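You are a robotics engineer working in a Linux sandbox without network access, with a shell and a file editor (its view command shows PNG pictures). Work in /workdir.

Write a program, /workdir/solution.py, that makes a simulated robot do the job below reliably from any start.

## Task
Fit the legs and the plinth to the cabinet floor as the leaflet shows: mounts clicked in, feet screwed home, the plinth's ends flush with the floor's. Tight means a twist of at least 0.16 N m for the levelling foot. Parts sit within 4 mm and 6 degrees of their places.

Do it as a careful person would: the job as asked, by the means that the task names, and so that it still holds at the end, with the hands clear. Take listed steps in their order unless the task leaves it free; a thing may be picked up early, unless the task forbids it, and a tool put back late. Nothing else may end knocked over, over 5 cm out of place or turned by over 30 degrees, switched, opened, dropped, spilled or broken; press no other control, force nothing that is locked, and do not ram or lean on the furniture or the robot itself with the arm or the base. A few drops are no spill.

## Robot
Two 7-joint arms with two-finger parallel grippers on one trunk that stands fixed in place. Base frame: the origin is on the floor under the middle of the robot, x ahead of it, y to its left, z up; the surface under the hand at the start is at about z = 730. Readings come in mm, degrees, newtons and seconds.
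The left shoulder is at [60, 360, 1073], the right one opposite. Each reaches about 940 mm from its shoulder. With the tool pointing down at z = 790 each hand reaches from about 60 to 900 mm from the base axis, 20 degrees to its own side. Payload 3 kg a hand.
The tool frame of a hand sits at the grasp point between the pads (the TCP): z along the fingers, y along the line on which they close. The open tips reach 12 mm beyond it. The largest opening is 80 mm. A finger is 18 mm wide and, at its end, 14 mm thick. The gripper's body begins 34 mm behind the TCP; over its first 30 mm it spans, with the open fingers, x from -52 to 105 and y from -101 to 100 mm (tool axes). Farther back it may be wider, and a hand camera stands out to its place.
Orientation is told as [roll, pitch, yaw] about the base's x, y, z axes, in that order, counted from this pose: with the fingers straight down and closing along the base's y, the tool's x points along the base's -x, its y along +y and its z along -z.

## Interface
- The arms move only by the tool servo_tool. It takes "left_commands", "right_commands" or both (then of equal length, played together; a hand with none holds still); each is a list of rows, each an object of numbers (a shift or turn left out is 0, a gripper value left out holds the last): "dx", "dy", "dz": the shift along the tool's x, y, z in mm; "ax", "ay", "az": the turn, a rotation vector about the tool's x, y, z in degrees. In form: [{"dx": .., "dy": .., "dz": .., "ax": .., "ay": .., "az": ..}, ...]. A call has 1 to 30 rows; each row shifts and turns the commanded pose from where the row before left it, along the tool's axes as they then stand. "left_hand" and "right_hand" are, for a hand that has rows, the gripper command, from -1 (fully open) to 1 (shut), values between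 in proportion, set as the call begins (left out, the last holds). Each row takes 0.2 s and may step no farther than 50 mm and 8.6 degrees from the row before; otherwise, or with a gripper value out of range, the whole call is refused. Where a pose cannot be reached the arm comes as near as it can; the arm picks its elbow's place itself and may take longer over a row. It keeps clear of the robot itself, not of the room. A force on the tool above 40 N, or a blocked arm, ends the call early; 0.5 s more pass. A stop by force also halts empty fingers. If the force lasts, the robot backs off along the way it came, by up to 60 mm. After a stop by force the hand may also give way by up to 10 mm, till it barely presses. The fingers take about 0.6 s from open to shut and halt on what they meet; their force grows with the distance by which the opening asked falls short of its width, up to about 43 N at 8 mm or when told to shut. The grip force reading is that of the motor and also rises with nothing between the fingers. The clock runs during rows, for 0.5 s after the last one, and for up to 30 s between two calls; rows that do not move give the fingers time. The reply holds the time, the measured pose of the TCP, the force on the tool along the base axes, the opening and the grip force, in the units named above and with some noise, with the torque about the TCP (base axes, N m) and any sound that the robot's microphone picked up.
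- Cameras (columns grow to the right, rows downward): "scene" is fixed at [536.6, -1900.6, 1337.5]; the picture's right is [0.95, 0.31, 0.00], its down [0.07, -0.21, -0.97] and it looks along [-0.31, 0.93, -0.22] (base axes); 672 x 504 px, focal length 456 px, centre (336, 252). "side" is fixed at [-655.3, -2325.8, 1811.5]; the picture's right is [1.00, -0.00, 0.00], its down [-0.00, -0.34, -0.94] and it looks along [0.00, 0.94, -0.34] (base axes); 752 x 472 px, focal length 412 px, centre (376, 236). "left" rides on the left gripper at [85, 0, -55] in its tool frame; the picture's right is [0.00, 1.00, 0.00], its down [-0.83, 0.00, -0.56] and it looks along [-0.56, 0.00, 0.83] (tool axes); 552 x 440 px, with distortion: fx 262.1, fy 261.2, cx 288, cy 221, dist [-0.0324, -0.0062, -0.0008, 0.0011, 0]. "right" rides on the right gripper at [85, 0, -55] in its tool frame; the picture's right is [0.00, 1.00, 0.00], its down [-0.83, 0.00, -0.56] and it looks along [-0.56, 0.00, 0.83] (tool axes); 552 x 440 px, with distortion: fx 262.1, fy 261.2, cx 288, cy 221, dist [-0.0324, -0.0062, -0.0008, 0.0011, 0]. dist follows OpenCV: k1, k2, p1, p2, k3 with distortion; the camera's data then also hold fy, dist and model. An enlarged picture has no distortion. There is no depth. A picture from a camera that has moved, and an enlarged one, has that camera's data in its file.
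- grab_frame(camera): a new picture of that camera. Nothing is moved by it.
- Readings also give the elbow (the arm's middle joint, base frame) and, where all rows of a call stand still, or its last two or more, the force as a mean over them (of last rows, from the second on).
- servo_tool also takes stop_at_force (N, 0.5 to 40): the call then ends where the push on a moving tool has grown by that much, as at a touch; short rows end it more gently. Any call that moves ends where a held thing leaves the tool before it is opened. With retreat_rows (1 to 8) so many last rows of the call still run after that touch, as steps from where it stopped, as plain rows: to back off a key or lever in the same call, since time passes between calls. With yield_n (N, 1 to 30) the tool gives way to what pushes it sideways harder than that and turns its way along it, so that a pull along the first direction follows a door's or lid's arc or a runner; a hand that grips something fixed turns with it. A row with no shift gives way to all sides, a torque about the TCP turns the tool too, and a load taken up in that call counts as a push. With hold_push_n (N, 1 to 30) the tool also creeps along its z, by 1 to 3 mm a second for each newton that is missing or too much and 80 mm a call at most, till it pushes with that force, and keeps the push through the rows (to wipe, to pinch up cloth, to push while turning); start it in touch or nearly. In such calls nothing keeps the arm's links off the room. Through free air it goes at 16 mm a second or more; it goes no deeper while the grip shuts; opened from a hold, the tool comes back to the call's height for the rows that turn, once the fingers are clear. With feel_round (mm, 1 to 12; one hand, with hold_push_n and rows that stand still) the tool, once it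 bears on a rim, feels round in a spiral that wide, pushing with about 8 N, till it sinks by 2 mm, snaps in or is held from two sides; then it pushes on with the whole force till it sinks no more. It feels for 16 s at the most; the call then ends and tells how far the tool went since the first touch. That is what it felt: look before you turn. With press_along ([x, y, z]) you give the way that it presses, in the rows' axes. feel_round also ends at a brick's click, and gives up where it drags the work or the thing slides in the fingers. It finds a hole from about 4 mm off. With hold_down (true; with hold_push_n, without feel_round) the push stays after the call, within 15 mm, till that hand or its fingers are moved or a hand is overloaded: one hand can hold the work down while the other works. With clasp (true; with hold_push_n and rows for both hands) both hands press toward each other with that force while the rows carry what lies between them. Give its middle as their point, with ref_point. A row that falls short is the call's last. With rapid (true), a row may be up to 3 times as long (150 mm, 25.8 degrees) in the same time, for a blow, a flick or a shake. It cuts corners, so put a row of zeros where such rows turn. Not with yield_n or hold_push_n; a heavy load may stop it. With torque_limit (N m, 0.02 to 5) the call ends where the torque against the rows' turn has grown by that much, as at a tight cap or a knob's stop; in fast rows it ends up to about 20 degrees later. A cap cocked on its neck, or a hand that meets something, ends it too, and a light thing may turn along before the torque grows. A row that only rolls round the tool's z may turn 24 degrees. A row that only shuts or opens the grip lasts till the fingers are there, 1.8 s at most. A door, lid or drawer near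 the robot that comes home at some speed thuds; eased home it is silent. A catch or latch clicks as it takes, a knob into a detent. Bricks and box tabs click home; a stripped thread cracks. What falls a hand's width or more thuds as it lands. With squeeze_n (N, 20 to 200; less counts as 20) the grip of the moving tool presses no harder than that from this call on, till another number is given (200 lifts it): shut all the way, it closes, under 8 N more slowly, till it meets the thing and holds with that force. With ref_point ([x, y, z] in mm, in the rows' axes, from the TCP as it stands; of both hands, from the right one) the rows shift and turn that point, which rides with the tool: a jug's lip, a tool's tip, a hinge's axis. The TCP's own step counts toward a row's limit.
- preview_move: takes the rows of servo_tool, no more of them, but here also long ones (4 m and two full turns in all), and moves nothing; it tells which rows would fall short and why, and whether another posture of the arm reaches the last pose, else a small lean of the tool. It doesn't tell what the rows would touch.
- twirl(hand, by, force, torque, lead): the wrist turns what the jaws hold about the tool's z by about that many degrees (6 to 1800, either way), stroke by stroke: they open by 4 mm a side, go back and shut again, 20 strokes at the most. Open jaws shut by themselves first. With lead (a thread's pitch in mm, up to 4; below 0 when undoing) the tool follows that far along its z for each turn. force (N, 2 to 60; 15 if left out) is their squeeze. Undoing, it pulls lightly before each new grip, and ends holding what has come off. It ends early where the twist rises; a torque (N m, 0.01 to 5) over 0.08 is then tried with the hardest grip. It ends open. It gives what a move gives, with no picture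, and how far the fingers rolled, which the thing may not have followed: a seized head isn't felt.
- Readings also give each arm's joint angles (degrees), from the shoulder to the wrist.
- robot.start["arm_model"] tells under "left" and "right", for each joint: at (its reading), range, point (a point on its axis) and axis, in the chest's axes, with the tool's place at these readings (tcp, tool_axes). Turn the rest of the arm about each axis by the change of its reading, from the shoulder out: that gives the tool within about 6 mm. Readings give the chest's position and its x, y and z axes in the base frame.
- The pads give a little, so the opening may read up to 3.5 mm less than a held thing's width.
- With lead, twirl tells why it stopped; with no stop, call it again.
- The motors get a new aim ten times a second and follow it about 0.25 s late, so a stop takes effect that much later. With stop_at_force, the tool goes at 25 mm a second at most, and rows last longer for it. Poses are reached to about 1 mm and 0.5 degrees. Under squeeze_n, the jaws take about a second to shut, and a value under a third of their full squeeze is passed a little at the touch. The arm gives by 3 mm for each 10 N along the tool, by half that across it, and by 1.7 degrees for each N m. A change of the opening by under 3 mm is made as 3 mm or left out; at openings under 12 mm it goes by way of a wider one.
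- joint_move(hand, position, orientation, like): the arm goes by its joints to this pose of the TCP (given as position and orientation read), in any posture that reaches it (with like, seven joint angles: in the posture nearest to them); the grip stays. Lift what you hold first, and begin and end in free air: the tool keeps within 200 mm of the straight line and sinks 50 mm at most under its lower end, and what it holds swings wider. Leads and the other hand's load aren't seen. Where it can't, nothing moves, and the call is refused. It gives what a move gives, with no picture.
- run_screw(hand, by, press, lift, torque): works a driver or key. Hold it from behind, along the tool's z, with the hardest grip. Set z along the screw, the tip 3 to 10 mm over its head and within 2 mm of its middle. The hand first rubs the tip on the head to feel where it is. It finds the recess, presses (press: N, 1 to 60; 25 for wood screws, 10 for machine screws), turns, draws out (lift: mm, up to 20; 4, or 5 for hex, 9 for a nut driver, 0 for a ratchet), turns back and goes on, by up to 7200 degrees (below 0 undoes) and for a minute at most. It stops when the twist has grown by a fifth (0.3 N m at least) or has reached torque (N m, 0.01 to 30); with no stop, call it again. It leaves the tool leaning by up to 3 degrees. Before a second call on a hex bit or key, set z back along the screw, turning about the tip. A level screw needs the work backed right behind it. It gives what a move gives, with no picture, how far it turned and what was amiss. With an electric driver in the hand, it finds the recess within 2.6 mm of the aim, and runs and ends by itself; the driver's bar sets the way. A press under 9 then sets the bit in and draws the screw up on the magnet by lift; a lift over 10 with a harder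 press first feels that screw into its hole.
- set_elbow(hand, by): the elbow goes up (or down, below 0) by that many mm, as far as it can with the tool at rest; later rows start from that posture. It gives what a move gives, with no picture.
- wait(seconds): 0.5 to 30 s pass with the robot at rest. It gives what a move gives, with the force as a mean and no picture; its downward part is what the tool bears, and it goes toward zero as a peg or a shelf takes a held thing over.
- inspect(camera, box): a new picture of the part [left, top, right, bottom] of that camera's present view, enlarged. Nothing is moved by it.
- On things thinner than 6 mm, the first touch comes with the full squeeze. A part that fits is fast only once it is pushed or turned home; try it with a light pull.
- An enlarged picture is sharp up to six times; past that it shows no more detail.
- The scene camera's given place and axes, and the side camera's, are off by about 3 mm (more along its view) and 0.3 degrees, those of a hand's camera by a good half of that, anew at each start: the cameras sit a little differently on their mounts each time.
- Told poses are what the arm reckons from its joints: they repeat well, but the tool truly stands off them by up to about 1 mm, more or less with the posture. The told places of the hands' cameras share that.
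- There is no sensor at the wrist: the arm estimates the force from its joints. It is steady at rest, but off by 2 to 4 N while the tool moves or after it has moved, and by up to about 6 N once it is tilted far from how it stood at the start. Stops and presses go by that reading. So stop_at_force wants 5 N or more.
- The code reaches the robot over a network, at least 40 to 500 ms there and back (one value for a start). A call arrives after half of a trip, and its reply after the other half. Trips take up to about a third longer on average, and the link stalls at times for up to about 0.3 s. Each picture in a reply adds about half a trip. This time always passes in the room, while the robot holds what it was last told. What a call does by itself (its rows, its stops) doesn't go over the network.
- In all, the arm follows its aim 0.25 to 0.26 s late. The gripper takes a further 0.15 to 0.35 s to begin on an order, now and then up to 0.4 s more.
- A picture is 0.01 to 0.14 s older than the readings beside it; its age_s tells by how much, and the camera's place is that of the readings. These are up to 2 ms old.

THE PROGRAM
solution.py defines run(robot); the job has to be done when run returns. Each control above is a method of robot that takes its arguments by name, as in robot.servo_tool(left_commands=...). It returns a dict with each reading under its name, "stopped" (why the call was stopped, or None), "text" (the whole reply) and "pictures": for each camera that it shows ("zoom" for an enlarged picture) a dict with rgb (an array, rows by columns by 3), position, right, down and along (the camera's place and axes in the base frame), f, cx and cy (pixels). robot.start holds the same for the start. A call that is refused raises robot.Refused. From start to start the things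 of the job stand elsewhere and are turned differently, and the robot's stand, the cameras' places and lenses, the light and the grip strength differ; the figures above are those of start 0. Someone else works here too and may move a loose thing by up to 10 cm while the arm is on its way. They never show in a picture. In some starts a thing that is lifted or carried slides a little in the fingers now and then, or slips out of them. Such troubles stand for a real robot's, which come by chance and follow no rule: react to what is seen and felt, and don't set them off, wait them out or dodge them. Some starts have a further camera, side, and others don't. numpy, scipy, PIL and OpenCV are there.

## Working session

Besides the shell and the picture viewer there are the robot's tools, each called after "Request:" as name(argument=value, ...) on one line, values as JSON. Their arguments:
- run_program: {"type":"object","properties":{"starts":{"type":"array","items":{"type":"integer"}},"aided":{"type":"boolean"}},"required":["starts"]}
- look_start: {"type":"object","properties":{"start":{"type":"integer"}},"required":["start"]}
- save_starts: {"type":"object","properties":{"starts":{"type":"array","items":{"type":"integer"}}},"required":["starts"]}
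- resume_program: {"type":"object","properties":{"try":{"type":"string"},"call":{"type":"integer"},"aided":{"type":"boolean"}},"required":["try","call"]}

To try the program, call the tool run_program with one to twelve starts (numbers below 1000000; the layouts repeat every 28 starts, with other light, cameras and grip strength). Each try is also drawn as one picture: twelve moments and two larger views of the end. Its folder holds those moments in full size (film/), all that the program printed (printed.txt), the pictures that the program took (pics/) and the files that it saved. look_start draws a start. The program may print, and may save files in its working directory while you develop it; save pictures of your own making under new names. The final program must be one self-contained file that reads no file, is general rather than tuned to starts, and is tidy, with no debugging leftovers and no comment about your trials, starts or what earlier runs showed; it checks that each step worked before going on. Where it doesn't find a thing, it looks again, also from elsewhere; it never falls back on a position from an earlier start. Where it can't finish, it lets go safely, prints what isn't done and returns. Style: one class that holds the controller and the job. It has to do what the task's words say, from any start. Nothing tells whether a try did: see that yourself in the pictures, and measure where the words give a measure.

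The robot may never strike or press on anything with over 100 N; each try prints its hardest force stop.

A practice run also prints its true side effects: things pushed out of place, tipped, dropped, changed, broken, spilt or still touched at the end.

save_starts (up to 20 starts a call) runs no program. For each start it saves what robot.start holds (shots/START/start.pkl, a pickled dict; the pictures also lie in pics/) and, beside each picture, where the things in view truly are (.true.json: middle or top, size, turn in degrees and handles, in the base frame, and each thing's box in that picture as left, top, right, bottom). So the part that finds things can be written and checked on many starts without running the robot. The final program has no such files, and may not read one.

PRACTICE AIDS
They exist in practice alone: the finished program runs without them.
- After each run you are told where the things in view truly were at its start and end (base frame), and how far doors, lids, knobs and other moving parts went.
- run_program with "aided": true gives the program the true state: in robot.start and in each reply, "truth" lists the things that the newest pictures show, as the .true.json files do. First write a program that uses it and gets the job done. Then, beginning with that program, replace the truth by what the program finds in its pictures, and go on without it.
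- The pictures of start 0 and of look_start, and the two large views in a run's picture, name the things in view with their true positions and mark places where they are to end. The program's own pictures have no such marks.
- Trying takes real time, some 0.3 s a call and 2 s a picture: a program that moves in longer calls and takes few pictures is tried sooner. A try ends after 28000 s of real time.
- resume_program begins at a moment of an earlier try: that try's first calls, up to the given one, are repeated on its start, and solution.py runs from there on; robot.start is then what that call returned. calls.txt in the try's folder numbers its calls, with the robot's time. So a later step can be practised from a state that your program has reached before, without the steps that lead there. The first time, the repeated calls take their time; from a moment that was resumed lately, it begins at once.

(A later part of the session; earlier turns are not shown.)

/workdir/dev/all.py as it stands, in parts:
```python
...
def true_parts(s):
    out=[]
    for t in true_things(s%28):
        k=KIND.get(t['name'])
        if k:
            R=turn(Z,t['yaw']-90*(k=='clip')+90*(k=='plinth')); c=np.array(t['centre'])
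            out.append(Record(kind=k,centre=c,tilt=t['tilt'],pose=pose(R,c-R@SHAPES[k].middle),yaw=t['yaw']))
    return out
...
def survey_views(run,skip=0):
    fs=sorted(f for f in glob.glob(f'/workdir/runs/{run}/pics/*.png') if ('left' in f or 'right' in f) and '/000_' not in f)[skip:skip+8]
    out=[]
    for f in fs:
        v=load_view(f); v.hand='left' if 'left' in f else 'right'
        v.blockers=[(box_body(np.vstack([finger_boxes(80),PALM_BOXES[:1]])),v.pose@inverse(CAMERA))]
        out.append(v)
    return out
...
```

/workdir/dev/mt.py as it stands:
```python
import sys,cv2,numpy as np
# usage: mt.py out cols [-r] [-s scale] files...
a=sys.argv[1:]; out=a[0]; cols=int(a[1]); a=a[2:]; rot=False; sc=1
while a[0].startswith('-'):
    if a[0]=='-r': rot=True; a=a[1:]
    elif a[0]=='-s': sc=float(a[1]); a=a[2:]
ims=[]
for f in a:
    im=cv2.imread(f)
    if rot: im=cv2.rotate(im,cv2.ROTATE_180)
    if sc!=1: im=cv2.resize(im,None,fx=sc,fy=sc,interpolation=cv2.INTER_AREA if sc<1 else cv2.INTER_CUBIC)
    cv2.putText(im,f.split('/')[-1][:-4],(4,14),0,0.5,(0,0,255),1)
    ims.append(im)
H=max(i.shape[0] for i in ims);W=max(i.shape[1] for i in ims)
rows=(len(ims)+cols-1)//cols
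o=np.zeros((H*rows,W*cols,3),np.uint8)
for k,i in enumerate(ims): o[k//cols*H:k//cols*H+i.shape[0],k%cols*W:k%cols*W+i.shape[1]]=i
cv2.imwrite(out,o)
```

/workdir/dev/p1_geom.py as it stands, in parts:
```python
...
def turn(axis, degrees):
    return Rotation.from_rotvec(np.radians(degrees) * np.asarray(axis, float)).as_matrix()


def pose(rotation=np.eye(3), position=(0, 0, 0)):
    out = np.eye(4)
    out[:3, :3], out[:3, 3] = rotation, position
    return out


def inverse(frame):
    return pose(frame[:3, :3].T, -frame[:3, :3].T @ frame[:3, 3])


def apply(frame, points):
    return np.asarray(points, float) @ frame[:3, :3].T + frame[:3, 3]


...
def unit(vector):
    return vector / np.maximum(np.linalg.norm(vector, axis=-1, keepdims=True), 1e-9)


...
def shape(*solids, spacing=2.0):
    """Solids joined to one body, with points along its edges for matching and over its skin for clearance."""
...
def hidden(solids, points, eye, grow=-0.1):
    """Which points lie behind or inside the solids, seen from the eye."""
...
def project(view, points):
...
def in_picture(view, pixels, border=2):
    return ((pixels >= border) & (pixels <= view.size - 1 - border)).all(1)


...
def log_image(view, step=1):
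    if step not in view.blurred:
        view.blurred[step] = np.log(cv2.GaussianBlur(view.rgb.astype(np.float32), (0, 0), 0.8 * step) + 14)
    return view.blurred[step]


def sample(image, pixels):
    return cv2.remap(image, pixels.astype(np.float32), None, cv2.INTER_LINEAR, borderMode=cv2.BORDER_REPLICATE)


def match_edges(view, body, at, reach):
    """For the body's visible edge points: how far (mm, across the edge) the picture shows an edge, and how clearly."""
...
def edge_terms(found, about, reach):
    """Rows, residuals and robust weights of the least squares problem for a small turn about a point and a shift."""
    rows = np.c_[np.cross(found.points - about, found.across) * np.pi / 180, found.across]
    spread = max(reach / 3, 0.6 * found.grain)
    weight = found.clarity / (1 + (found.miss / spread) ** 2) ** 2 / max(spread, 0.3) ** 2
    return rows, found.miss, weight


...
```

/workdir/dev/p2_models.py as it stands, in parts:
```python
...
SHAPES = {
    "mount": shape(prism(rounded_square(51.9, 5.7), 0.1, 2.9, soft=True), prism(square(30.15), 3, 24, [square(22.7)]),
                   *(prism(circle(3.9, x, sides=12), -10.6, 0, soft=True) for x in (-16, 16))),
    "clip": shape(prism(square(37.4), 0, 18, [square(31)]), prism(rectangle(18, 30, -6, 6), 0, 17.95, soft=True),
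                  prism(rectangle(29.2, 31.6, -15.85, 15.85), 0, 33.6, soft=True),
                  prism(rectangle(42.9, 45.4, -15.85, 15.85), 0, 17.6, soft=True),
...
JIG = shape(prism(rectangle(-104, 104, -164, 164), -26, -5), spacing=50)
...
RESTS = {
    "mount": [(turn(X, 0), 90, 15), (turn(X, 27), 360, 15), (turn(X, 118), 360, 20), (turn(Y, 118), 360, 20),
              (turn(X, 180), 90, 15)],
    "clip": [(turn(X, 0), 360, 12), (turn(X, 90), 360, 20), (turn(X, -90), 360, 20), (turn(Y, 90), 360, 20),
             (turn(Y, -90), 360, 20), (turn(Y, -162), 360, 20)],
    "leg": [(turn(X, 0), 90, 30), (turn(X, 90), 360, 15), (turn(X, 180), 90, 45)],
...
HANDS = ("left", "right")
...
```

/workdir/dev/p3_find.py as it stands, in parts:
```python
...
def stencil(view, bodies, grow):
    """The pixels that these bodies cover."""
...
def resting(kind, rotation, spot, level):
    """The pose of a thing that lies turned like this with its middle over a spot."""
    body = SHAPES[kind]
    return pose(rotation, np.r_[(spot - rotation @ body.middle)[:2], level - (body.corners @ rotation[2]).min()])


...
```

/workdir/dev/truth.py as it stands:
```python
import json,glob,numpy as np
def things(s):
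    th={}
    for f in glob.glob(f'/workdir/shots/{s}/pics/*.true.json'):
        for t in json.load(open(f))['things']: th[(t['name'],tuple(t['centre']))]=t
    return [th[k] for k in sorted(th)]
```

View /tmp/m.png

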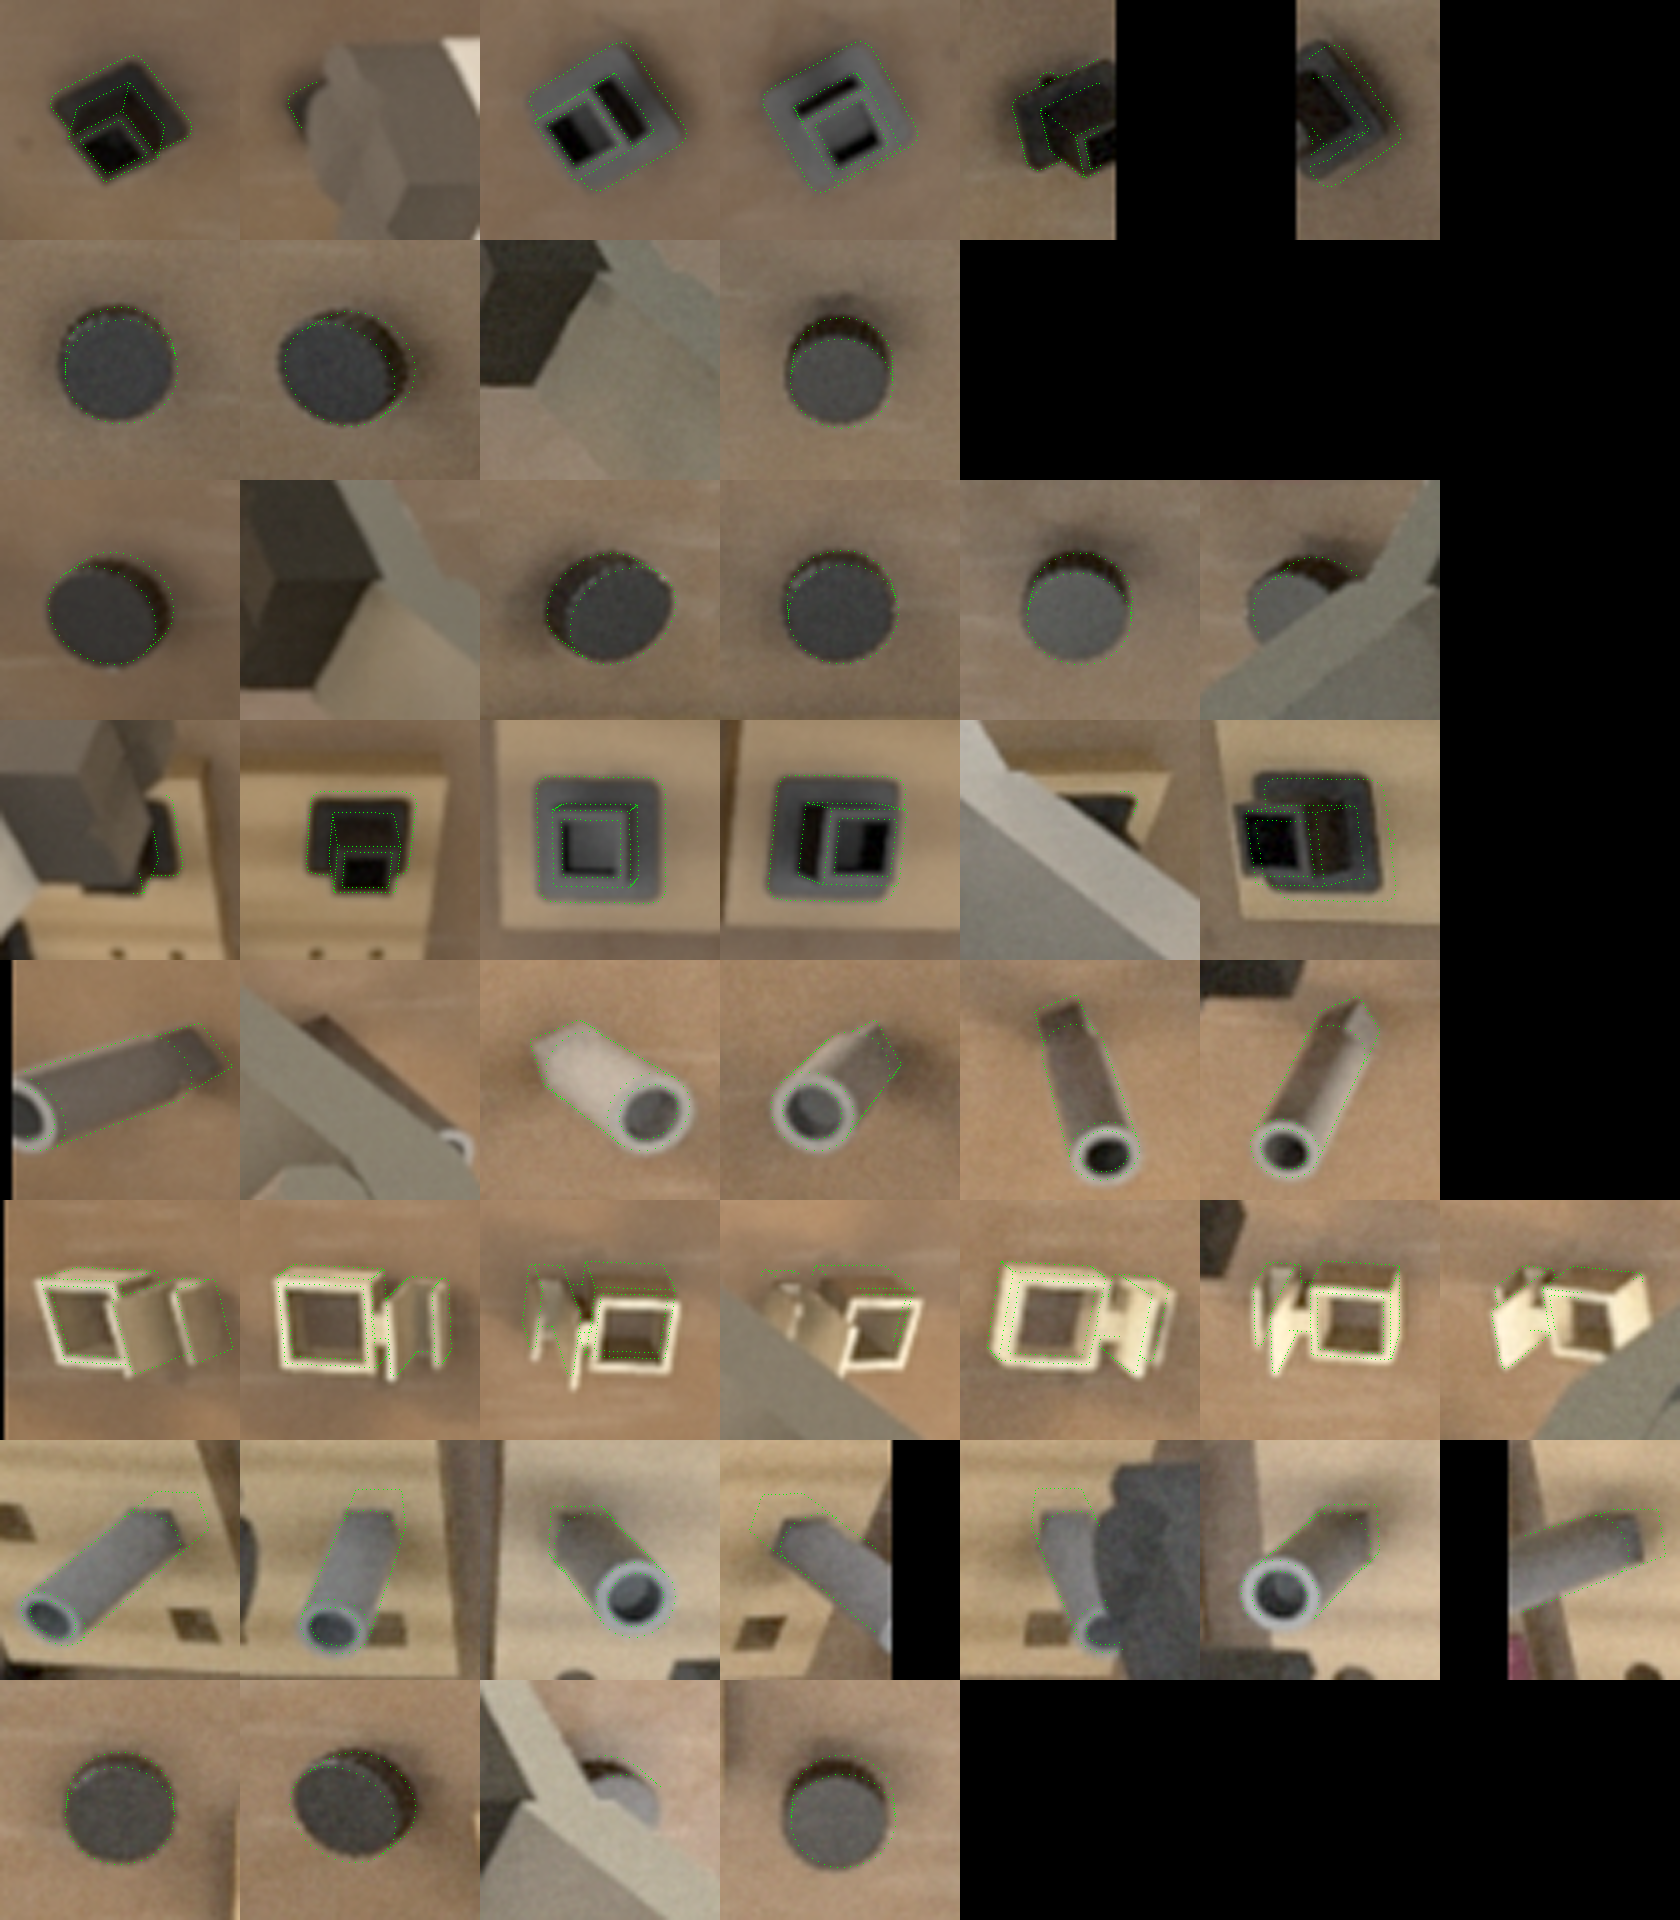

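```bash
cd /workdir && cat > /tmp/c.py <<'E'
exec(open('/workdir/dev/all.py').read())
FLOORS={1:(686,-100),3:(636,-50),5:(586,250),14:(636,-50),15:(586,50),19:(636,-50),20:(586,-50),25:(586,-150)}
allx=[]
for s in FLOORS:
    vs=survey_views(f'014_start{s}')
    th=[(SHAPES[t.kind],t.pose) for t in true_parts(s) if t.tilt<1 and t.kind!='plinth']+[(SHAPES['floor'],pose(position=[*FLOORS[s],756]))]
    for h in HANDS:
        V=[v for v in vs if v.hand==h]; base=[v.pose.copy() for v in V]; x=np.zeros(6)
        for reach in (6,5,4,3,3,2.5,2.5):
            A=np.diag(1/np.array([.3,.3,.3,3,3,3])**2); g=-A@x; ms=[]
            for v,b in zip(V,base):
                v.pose=b@pose(Rotation.from_rotvec(x[:3],degrees=True).as_matrix(),x[3:])
                for body,at in th:
                    f=match_edges(v,body,at,reach)
                    if not f: continue
                    r,m,w=edge_terms(f,v.pose[:3,3],reach); r=-r@np.kron(np.eye(2),v.pose[:3,:3]); w=w/10
                    A+=(r.T*w)@r; g+=(r.T*w)@m; ms.append(np.median(abs(m[f.clarity>.5])) if (f.clarity>.5).sum()>10 else np.nan)
            x=x+np.linalg.solve(A,g)
        print(s,h,np.round(x,2),np.round(np.nanpercentile(ms,[50,90]),2)); allx.append(x)
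print(np.round(np.mean(allx,0),2),np.round(np.std(allx,0),2))
E
python3 /tmp/c.py; cat runs/014_start1/pics/006_left.json; echo; cat runs/013_start0/pics/*zoom.json | head -c 900
```

```text
1 left [ 0.16  0.13  0.17  0.06  0.81 -0.33] [1.19 1.72]
1 right [-0.07  0.09 -0.05  1.25  0.96  2.2 ] [0.92 1.58]
3 left [-0.01 -0.07 -0.16  0.03 -1.52  3.  ] [1.41 2.1 ]
3 right [ 0.04 -0.06 -0.11 -0.71 -0.68  1.28] [0.78 1.37]
5 left [-0.12  0.02 -0.12  0.3  -0.66  1.29] [1.36 1.86]
5 right [ 0.08 -0.18 -0.22  1.54 -0.22 -0.59] [0.82 1.45]
14 left [ 0.05 -0.22  0.32  0.77  0.14 -0.9 ] [1.1  1.62]
14 right [ 0.01 -0.06 -0.    1.33 -0.11  3.83] [0.74 1.4 ]
15 left [-0.06  0.01  0.01 -0.93  0.16  3.48] [0.76 1.28]
15 right [-0.12  0.01  0.19 -1.78 -0.19  3.71] [0.86 1.43]
19 left [ 0.12  0.01 -0.17  0.36  0.19 -0.41] [1.17 1.71]
19 right [-0.12 -0.18 -0.05  2.54 -1.22  2.27] [1.31 2.24]
20 left [-0.09  0.18  0.05  0.3  -0.96  1.21] [1.02 1.61]
20 right [-0.01 -0.07 -0.06  1.02  0.71  1.64] [1.14 1.68]
25 left [ 0.05 -0.14  0.22  0.84 -0.09  0.68] [1.12 1.62]
25 right [-0.02  0.05 -0.19  1.34 -0.86  1.81] [1.01 1.89]
[-0.01 -0.03 -0.01  0.52 -0.22  1.51] [0.08 0.11 0.16 1.03 0.7  1.49]
{"position": [327.2, 449.5, 1153.2], "right": [0.0039, 1.0, 0.003], "down": [0.9392, -0.0048, 0.3434], "along": [0.3434, 0.0015, -0.9392], "f": 262.1, "cx": 288.0, "cy": 221.0, "fy": 261.2, "dist": [-0.0324, -0.0062, -0.0008, 0.0011, 0], "model": "radial", "age_s": 0.113}
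{"position": [544.6, -231.8, 809.7], "right": [-1.0, -0.0015, 0.0011], "down": [0.0009, 0.1022, 0.9948], "along": [-0.0016, 0.9948, -0.1022], "f": 1561.1, "cx": 282.0, "cy": 227.1, "age_s": 0.025}{"position": [461.1, 38.5, 851.7], "right": [0.0015, 1.0, -0.0024], "down": [0.8234, 0.0001, 0.5675], "along": [0.5675, -0.0029, -0.8234], "f": 625.2, "cx": 280.3, "cy": 92.4, "age_s": 0.046}{"position": [544.6, -231.8, 809.7], "right": [-1.0, -0.0015, 0.001], "down": [0.0009, 0.1023, 0.9947], "along": [-0.0016, 0.9947, -0.1023], "f": 1561.1, "cx": 282.0, "cy": 227.1, "age_s": 0.024}{"position": [544.4, -231.8, 809.8], "right": [-1.0, -0.0015, 0.0008], "down": [0.0007, 0.1023, 0.9947], "along": [-0.0016, 0.9947, -0.1023], "f": 1561.1, "cx": 282.0, "cy": 227.1, "age_s": 0.055}{"position": [544.3, -231.8, 809.9], "right": [-1.0, -0.0015, 0.0007], "down": [0.0005, 0.1023, 0.9947], "along": [-0.0015
```

```bash
cd /workdir && cat > /tmp/proto.py <<'E'
exec(open('/workdir/dev/all.py').read())
FLOORS={1:(686,-100),3:(636,-50),5:(586,250),14:(636,-50),15:(586,50),19:(636,-50),20:(586,-50),25:(586,-150)}
def bearings(view, image, xs, ys, height):
    pass
def field(views, covers, xs, ys, z):
    tot=np.zeros((len(xs),len(ys),2),np.float32); W=np.zeros((len(xs),len(ys)),np.float32)
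    pts=np.stack(np.broadcast_arrays(xs[:,None],ys,z),-1).reshape(-1,3)
    for v,free in zip(views,covers):
        px=project(v,pts); rays=unit(pts-v.pose[:3,3])
        w=(in_picture(v,px,4)*(rays@v.pose[:3,2]>0.5)*np.clip((-rays[:,2]-0.55)/0.3,0,1)).reshape(len(xs),len(ys)).astype(np.float32)
        px=px.reshape(len(xs),len(ys),2); w*=sample(free,px)
        im=sample(log_image(v),px)
        gx,gy=cv2.Sobel(im,-1,0,1)/8,cv2.Sobel(im,-1,1,0)/8
        a,b,c=(gx*gx).mean(2),(gy*gy).mean(2),(gx*gy).mean(2)
        n=w/(cv2.dilate(a+b,np.ones((3,3)))*.5+cv2.dilate(a+b,np.ones((5,5)))*.5+G0**2)
        tot+=np.dstack([(a-b)*n,2*c*n]); W+=w
    return tot/(W[...,None]+0.2)
G0=0.03
def template(kind,at):
    body=SHAPES[kind]; eye=apply(inverse(at),[0,0,1e5])+[1,2,3]
    facing,other=(((eye-body.points)*n).sum(1)>3e3 for n in (body.faces,body.others))
    i=np.flatnonzero(np.where(body.outline_only,facing^other,facing|other)); i=i[~hidden(body.solids,body.points[i],eye)]
    p,t=apply(at,body.points[i]),body.tangents[i]@at[:3,:3].T
    k=abs(t[:,2])<0.7; p,t=p[k][::2],t[k][::2]; th=2*np.arctan2(t[:,1],t[:,0])
    return p,-np.c_[np.cos(th),np.sin(th)]
def dense(vol,kind,at,pad):
    p,d=template(kind,at); n,m=vol.shape[2]-2*pad,vol.shape[3]-2*pad; out=np.zeros((n,m),np.float32)
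    for (x,y,z),(c,s_) in zip(p,d):
        i,j,k=pad+int(round(x/2)),pad+int(round(y/2)),int(round((z-730)/4))
        out+=np.float32(c)*vol[k,0,i:i+n,j:j+m]+np.float32(s_)*vol[k,1,i:i+n,j:j+m]
    return out/len(p)
if __name__=='__main__':
  for s in map(int,sys.argv[1:]):
    vs=survey_views(f'014_start{s}'); t0=time.time(); fx,fy=FLOORS[s]
    xs,ys=np.arange(fx-400,fx+400,2.),np.arange(fy-600,fy+600,2.)
    known=[(JIG,pose(position=[fx,fy,756]))]
    covers=[(~(stencil(v,v.blockers,5)|stencil(v,known,3))).astype(np.float32) for v in vs]
    vol=np.array([field(vs,covers,xs,ys,z).transpose(2,0,1) for z in np.arange(730,824,4.)]); print(time.time()-t0)
    pad=24; H=[];best=None
    for kind in ('mount','clip','leg','foot'):
        for r,(rot,period,step) in enumerate(RESTS[kind]):
            for lev in (730,737) if r==0 else (730,):
              for yaw in np.arange(0,period,step):
                at=resting(kind,turn(Z,yaw)@rot,np.zeros(3),lev); o=dense(vol,kind,at,pad)
                if best is None: best=o.copy(); arg=np.zeros(o.shape,int); up=o.copy()
                if r==0: up=np.maximum(up,o)
                k=o>best; best[k]=o[k]; arg[k]=len(H); H.append((kind,r,lev,yaw))
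    print(s,len(H),time.time()-t0); T=[t for t in true_parts(s) if t.kind!='plinth']
    cv2.imwrite(f'/tmp/d{s}.png',np.clip(np.hstack([best,up])[::-1,::-1]*400,0,255))
    b=best.copy(); X_,Y_=xs[pad:-pad],ys[pad:-pad]; b[(X_[:,None]>fx+180)&(Y_>fy+190)]=0
    for n in range(22):
        i,j=np.unravel_index(b.argmax(),b.shape); t=min(T,key=lambda t:np.hypot(t.centre[0]-X_[i],t.centre[1]-Y_[j])); d=np.hypot(t.centre[0]-X_[i],t.centre[1]-Y_[j])
        print(f'  {b[i,j]:.2f} up {up[i-3:i+4,j-3:j+4].max():.2f}',X_[i],Y_[j],H[arg[i,j]],f'-> {t.kind} tilt {t.tilt} d {d:.0f}' if d<25 else 'FALSE')
        b[np.hypot(X_[:,None]-X_[i],Y_-Y_[j])<36]=0
E
(OMP_NUM_THREADS=1 python3 /tmp/proto.py 1  > /tmp/a.txt 2>&1 &  OMP_NUM_THREADS=1 python3 /tmp/proto.py 3 > /tmp/b.txt 2>&1; wait); cat /tmp/a.txt /tmp/b.txt; python3 dev/mt.py /tmp/m.png 1 /tmp/d1.png /tmp/d3.png
```

```text
[ WARN:0@9.267] global loadsave.cpp:1063 imwrite_ Unsupported depth image for selected encoder is fallbacked to CV_8U.
6.300137519836426
1 299 8.987964153289795
  0.44 up 0.44 518.0 -112.0 ('foot', 0, 730, np.int64(0)) -> foot tilt 0 d 1
  0.42 up 0.42 484.0 -430.0 ('foot', 0, 730, np.int64(0)) -> foot tilt 0 d 2
  0.42 up 0.42 496.0 -214.0 ('foot', 0, 730, np.int64(0)) -> foot tilt 0 d 2
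  0.40 up 0.40 740.0 230.0 ('mount', 0, 737, np.int64(0)) -> mount tilt 0 d 2
  0.40 up 0.09 816.0 -176.0 ('clip', 3, 730, np.int64(0)) FALSE
  0.39 up 0.39 598.0 -504.0 ('foot', 0, 730, np.int64(0)) -> foot tilt 0 d 2
  0.37 up 0.37 822.0 140.0 ('mount', 4, 730, np.int64(0)) -> mount tilt 0 d 2
  0.37 up 0.37 776.0 -478.0 ('leg', 0, 730, np.int64(30)) -> leg tilt 0 d 1
  0.33 up 0.10 816.0 -140.0 ('clip', 3, 730, np.int64(0)) FALSE
  0.33 up 0.10 814.0 -94.0 ('clip', 3, 730, np.int64(0)) FALSE
  0.33 up 0.33 438.0 -286.0 ('leg', 0, 730, np.int64(30)) -> leg tilt 0 d 1
  0.33 up 0.10 814.0 -42.0 ('clip', 3, 730, np.int64(0)) FALSE
  0.31 up 0.31 922.0 -234.0 ('leg', 0, 737, np.int64(0)) -> leg tilt 0 d 1
  0.31 up 0.31 664.0 358.0 ('mount', 0, 730, np.int64(30)) -> mount tilt 0 d 2
  0.30 up 0.30 542.0 -322.0 ('leg', 0, 730, np.int64(30)) -> leg tilt 0 d 2
  0.30 up 0.30 488.0 112.0 ('clip', 0, 730, np.int64(0)) -> clip tilt 0 d 2
  0.29 up 0.10 784.0 -158.0 ('clip', 3, 730, np.int64(180)) FALSE
  0.29 up 0.12 784.0 -194.0 ('clip', 3, 730, np.int64(180)) FALSE
  0.28 up 0.16 828.0 -332.0 ('clip', 3, 730, np.int64(180)) FALSE
  0.27 up 0.15 806.0 -378.0 ('clip', 3, 730, np.int64(180)) FALSE
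  0.27 up 0.13 866.0 -154.0 ('clip', 3, 730, np.int64(0)) FALSE
  0.27 up 0.27 502.0 206.0 ('clip', 0, 730, np.int64(336)) -> clip tilt 0 d 3
[ WARN:0@9.227] global loadsave.cpp:1063 imwrite_ Unsupported depth image for selected encoder is fallbacked to CV_8U.
6.295907020568848
3 299 8.968192100524902
  0.51 up 0.51 420.0 -412.0 ('foot', 0, 730, np.int64(0)) -> foot tilt 0 d 1
  0.47 up 0.47 574.0 -470.0 ('foot', 0, 730, np.int64(0)) -> foot tilt 0 d 1
  0.47 up 0.47 916.0 -272.0 ('foot', 0, 730, np.int64(0)) -> foot tilt 0 d 1
  0.44 up 0.44 446.0 -108.0 ('foot', 0, 730, np.int64(0)) -> foot tilt 0 d 1
  0.44 up 0.44 896.0 -90.0 ('mount', 0, 730, np.int64(0)) -> mount tilt 0 d 3
  0.40 up 0.40 902.0 -192.0 ('leg', 0, 737, np.int64(30)) -> leg tilt 0 d 3
  0.39 up 0.11 794.0 -134.0 ('clip', 3, 730, np.int64(0)) FALSE
  0.38 up 0.38 586.0 398.0 ('mount', 0, 737, np.int64(0)) -> mount tilt 0 d 1
  0.37 up 0.10 780.0 0.0 ('clip', 3, 730, np.int64(180)) FALSE
  0.36 up 0.36 760.0 -366.0 ('leg', 0, 737, np.int64(30)) -> leg tilt 0 d 1
  0.36 up 0.10 780.0 -36.0 ('clip', 3, 730, np.int64(180)) FALSE
  0.35 up 0.14 776.0 -290.0 ('clip', 3, 730, np.int64(180)) FALSE
  0.35 up 0.11 794.0 -70.0 ('clip', 3, 730, np.int64(0)) FALSE
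  0.34 up 0.34 706.0 414.0 ('mount', 0, 737, np.int64(75)) -> mount tilt 0 d 1
  0.32 up 0.29 790.0 210.0 ('mount', 1, 730, np.int64(90)) -> mount tilt 27 d 3
  0.32 up 0.32 706.0 -508.0 ('leg', 0, 730, np.int64(30)) -> leg tilt 0 d 1
  0.31 up 0.31 442.0 -262.0 ('leg', 0, 737, np.int64(30)) -> leg tilt 0 d 4
  0.30 up 0.08 760.0 -88.0 ('clip', 3, 730, np.int64(180)) FALSE
  0.30 up 0.30 446.0 -8.0 ('foot', 0, 730, np.int64(0)) -> clip tilt 0 d 18
  0.30 up 0.15 776.0 -326.0 ('clip', 3, 730, np.int64(180)) FALSE
  0.30 up 0.12 826.0 -116.0 ('clip', 3, 730, np.int64(0)) FALSE
  0.29 up 0.11 760.0 -146.0 ('clip', 3, 730, np.int64(180)) FALSE
```

View /tmp/m.png

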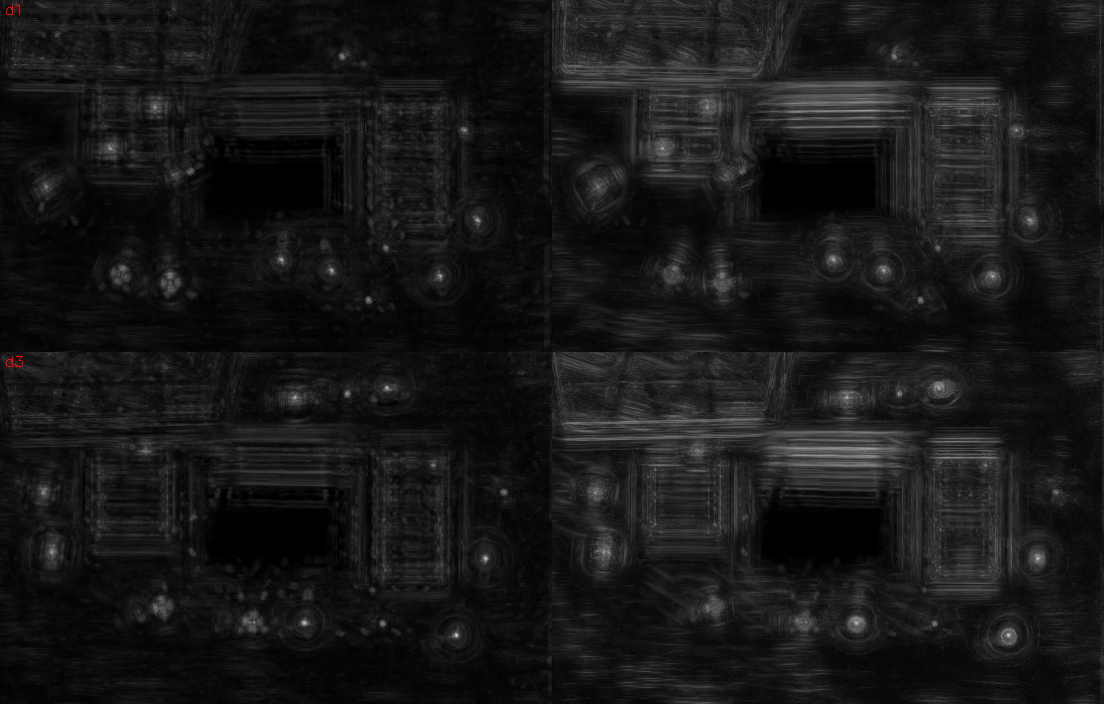

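```bash
cd /workdir && python3 - <<'E'
import json
for s in range(0,28,2):
    o=[]
    for h in ('left','right'):
        d=json.load(open(f'shots/{s}/pics/000_{h}.json')); import cv2
        o.append((cv2.imread(f'shots/{s}/pics/000_{h}.png').shape[:2],d['f'],d['cx'],d['cy'],d.get('dist')))
    print(s,*o)
E
python3 -c "
import pickle
d=pickle.load(open('/workdir/shots/3/start.pkl','rb'))
print(d.keys()); print(d['arm_model']['left']); print(d['chest position'])"
```

```text
0 ((440, 552), 262.1, 288.0, 221.0, [-0.0324, -0.0062, -0.0008, 0.0011, 0]) ((440, 552), 262.1, 288.0, 221.0, [-0.0324, -0.0062, -0.0008, 0.0011, 0])
2 ((440, 552), 262.1, 288.0, 221.0, [-0.0324, -0.0062, -0.0008, 0.0011, 0]) ((440, 552), 262.1, 288.0, 221.0, [-0.0324, -0.0062, -0.0008, 0.0011, 0])
4 ((440, 552), 262.1, 288.0, 221.0, [-0.0324, -0.0062, -0.0008, 0.0011, 0]) ((440, 552), 262.1, 288.0, 221.0, [-0.0324, -0.0062, -0.0008, 0.0011, 0])
6 ((440, 552), 262.1, 288.0, 221.0, [-0.0324, -0.0062, -0.0008, 0.0011, 0]) ((440, 552), 262.1, 288.0, 221.0, [-0.0324, -0.0062, -0.0008, 0.0011, 0])
8 ((440, 552), 262.1, 288.0, 221.0, [-0.0324, -0.0062, -0.0008, 0.0011, 0]) ((440, 552), 262.1, 288.0, 221.0, [-0.0324, -0.0062, -0.0008, 0.0011, 0])
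10 ((440, 552), 262.1, 288.0, 221.0, [-0.0324, -0.0062, -0.0008, 0.0011, 0]) ((440, 552), 262.1, 288.0, 221.0, [-0.0324, -0.0062, -0.0008, 0.0011, 0])
12 ((440, 552), 262.1, 288.0, 221.0, [-0.0324, -0.0062, -0.0008, 0.0011, 0]) ((440, 552), 262.1, 288.0, 221.0, [-0.0324, -0.0062, -0.0008, 0.0011, 0])
14 ((440, 552), 262.1, 288.0, 221.0, [-0.0324, -0.0062, -0.0008, 0.0011, 0]) ((440, 552), 262.1, 288.0, 221.0, [-0.0324, -0.0062, -0.0008, 0.0011, 0])
16 ((440, 552), 262.1, 288.0, 221.0, [-0.0324, -0.0062, -0.0008, 0.0011, 0]) ((440, 552), 262.1, 288.0, 221.0, [-0.0324, -0.0062, -0.0008, 0.0011, 0])
18 ((440, 552), 262.1, 288.0, 221.0, [-0.0324, -0.0062, -0.0008, 0.0011, 0]) ((440, 552), 262.1, 288.0, 221.0, [-0.0324, -0.0062, -0.0008, 0.0011, 0])
20 ((440, 552), 262.1, 288.0, 221.0, [-0.0324, -0.0062, -0.0008, 0.0011, 0]) ((440, 552), 262.1, 288.0, 221.0, [-0.0324, -0.0062, -0.0008, 0.0011, 0])
22 ((440, 552), 262.1, 288.0, 221.0, [-0.0324, -0.0062, -0.0008, 0.0011, 0]) ((440, 552), 262.1, 288.0, 221.0, [-0.0324, -0.0062, -0.0008, 0.0011, 0])
24 ((440, 552), 262.1, 288.0, 221.0, [-0.0324, -0.0062, -0.0008, 0.0011, 0]) ((440, 552), 262.1, 288.0, 221.0, [-0.0324, -0.0062, -0.0008, 0.0011, 0])
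26 ((440, 552), 262.1, 288.0, 221.0, [-0.0324, -0.0062, -0.0008, 0.0011, 0]) ((440, 552), 262.1, 288.0, 221.0, [-0.0324, -0.0062, -0.0008, 0.0011, 0])
dict_keys(['stopped', 'text', 'time', 'left_position', 'left_orientation', 'left_ft_force', 'left_ft_torque', 'left_finger_gap', 'left_grasp_force', 'left_joint angles', 'left_elbow', 'right_position', 'right_orientation', 'right_ft_force', 'right_ft_torque', 'right_finger_gap', 'right_grasp_force', 'right_joint angles', 'right_elbow', 'chest position', 'chest axes', 'pictures', 'arm_model'])
{'at': [30.22, -2.82, 4.35, 130.13, 0.27, 52.67, 34.39], 'range': [[-164.0, 164.0], [-99.0, 99.0], [-164.0, 164.0], [6.0, 174.0], [-164.0, 164.0], [-33.0, 179.0], [-209.0, 119.0]], 'point': [[60.0, 360.0, 0.0], [60.0, 360.0, 0.0], [46.6, 367.8, 315.6], [114.4, 321.1, 319.7], [407.4, 120.0, 152.5], [407.4, 120.0, 152.5], [480.1, 70.2, 45.5]], 'axis': [[0.0, 0.0, -1.0], [0.5034, 0.8641, 0.0], [0.0425, -0.0248, -0.9988], [0.5673, 0.8235, 0.0037], [-0.6562, 0.4493, 0.6063], [0.565, 0.8251, 0.0], [-0.0002, 0.0001, 1.0]], 'slides': [False, False, False, False, False, False, False], 'tcp': [480.1, 70.2, -54.5], 'tool_axes': [[-1.0, 0.0002, -0.0002], [0.0002, 1.0, -0.0001], [0.0002, -0.0001, -1.0]]}
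[-0.2, -0.1, 1073.0]
```

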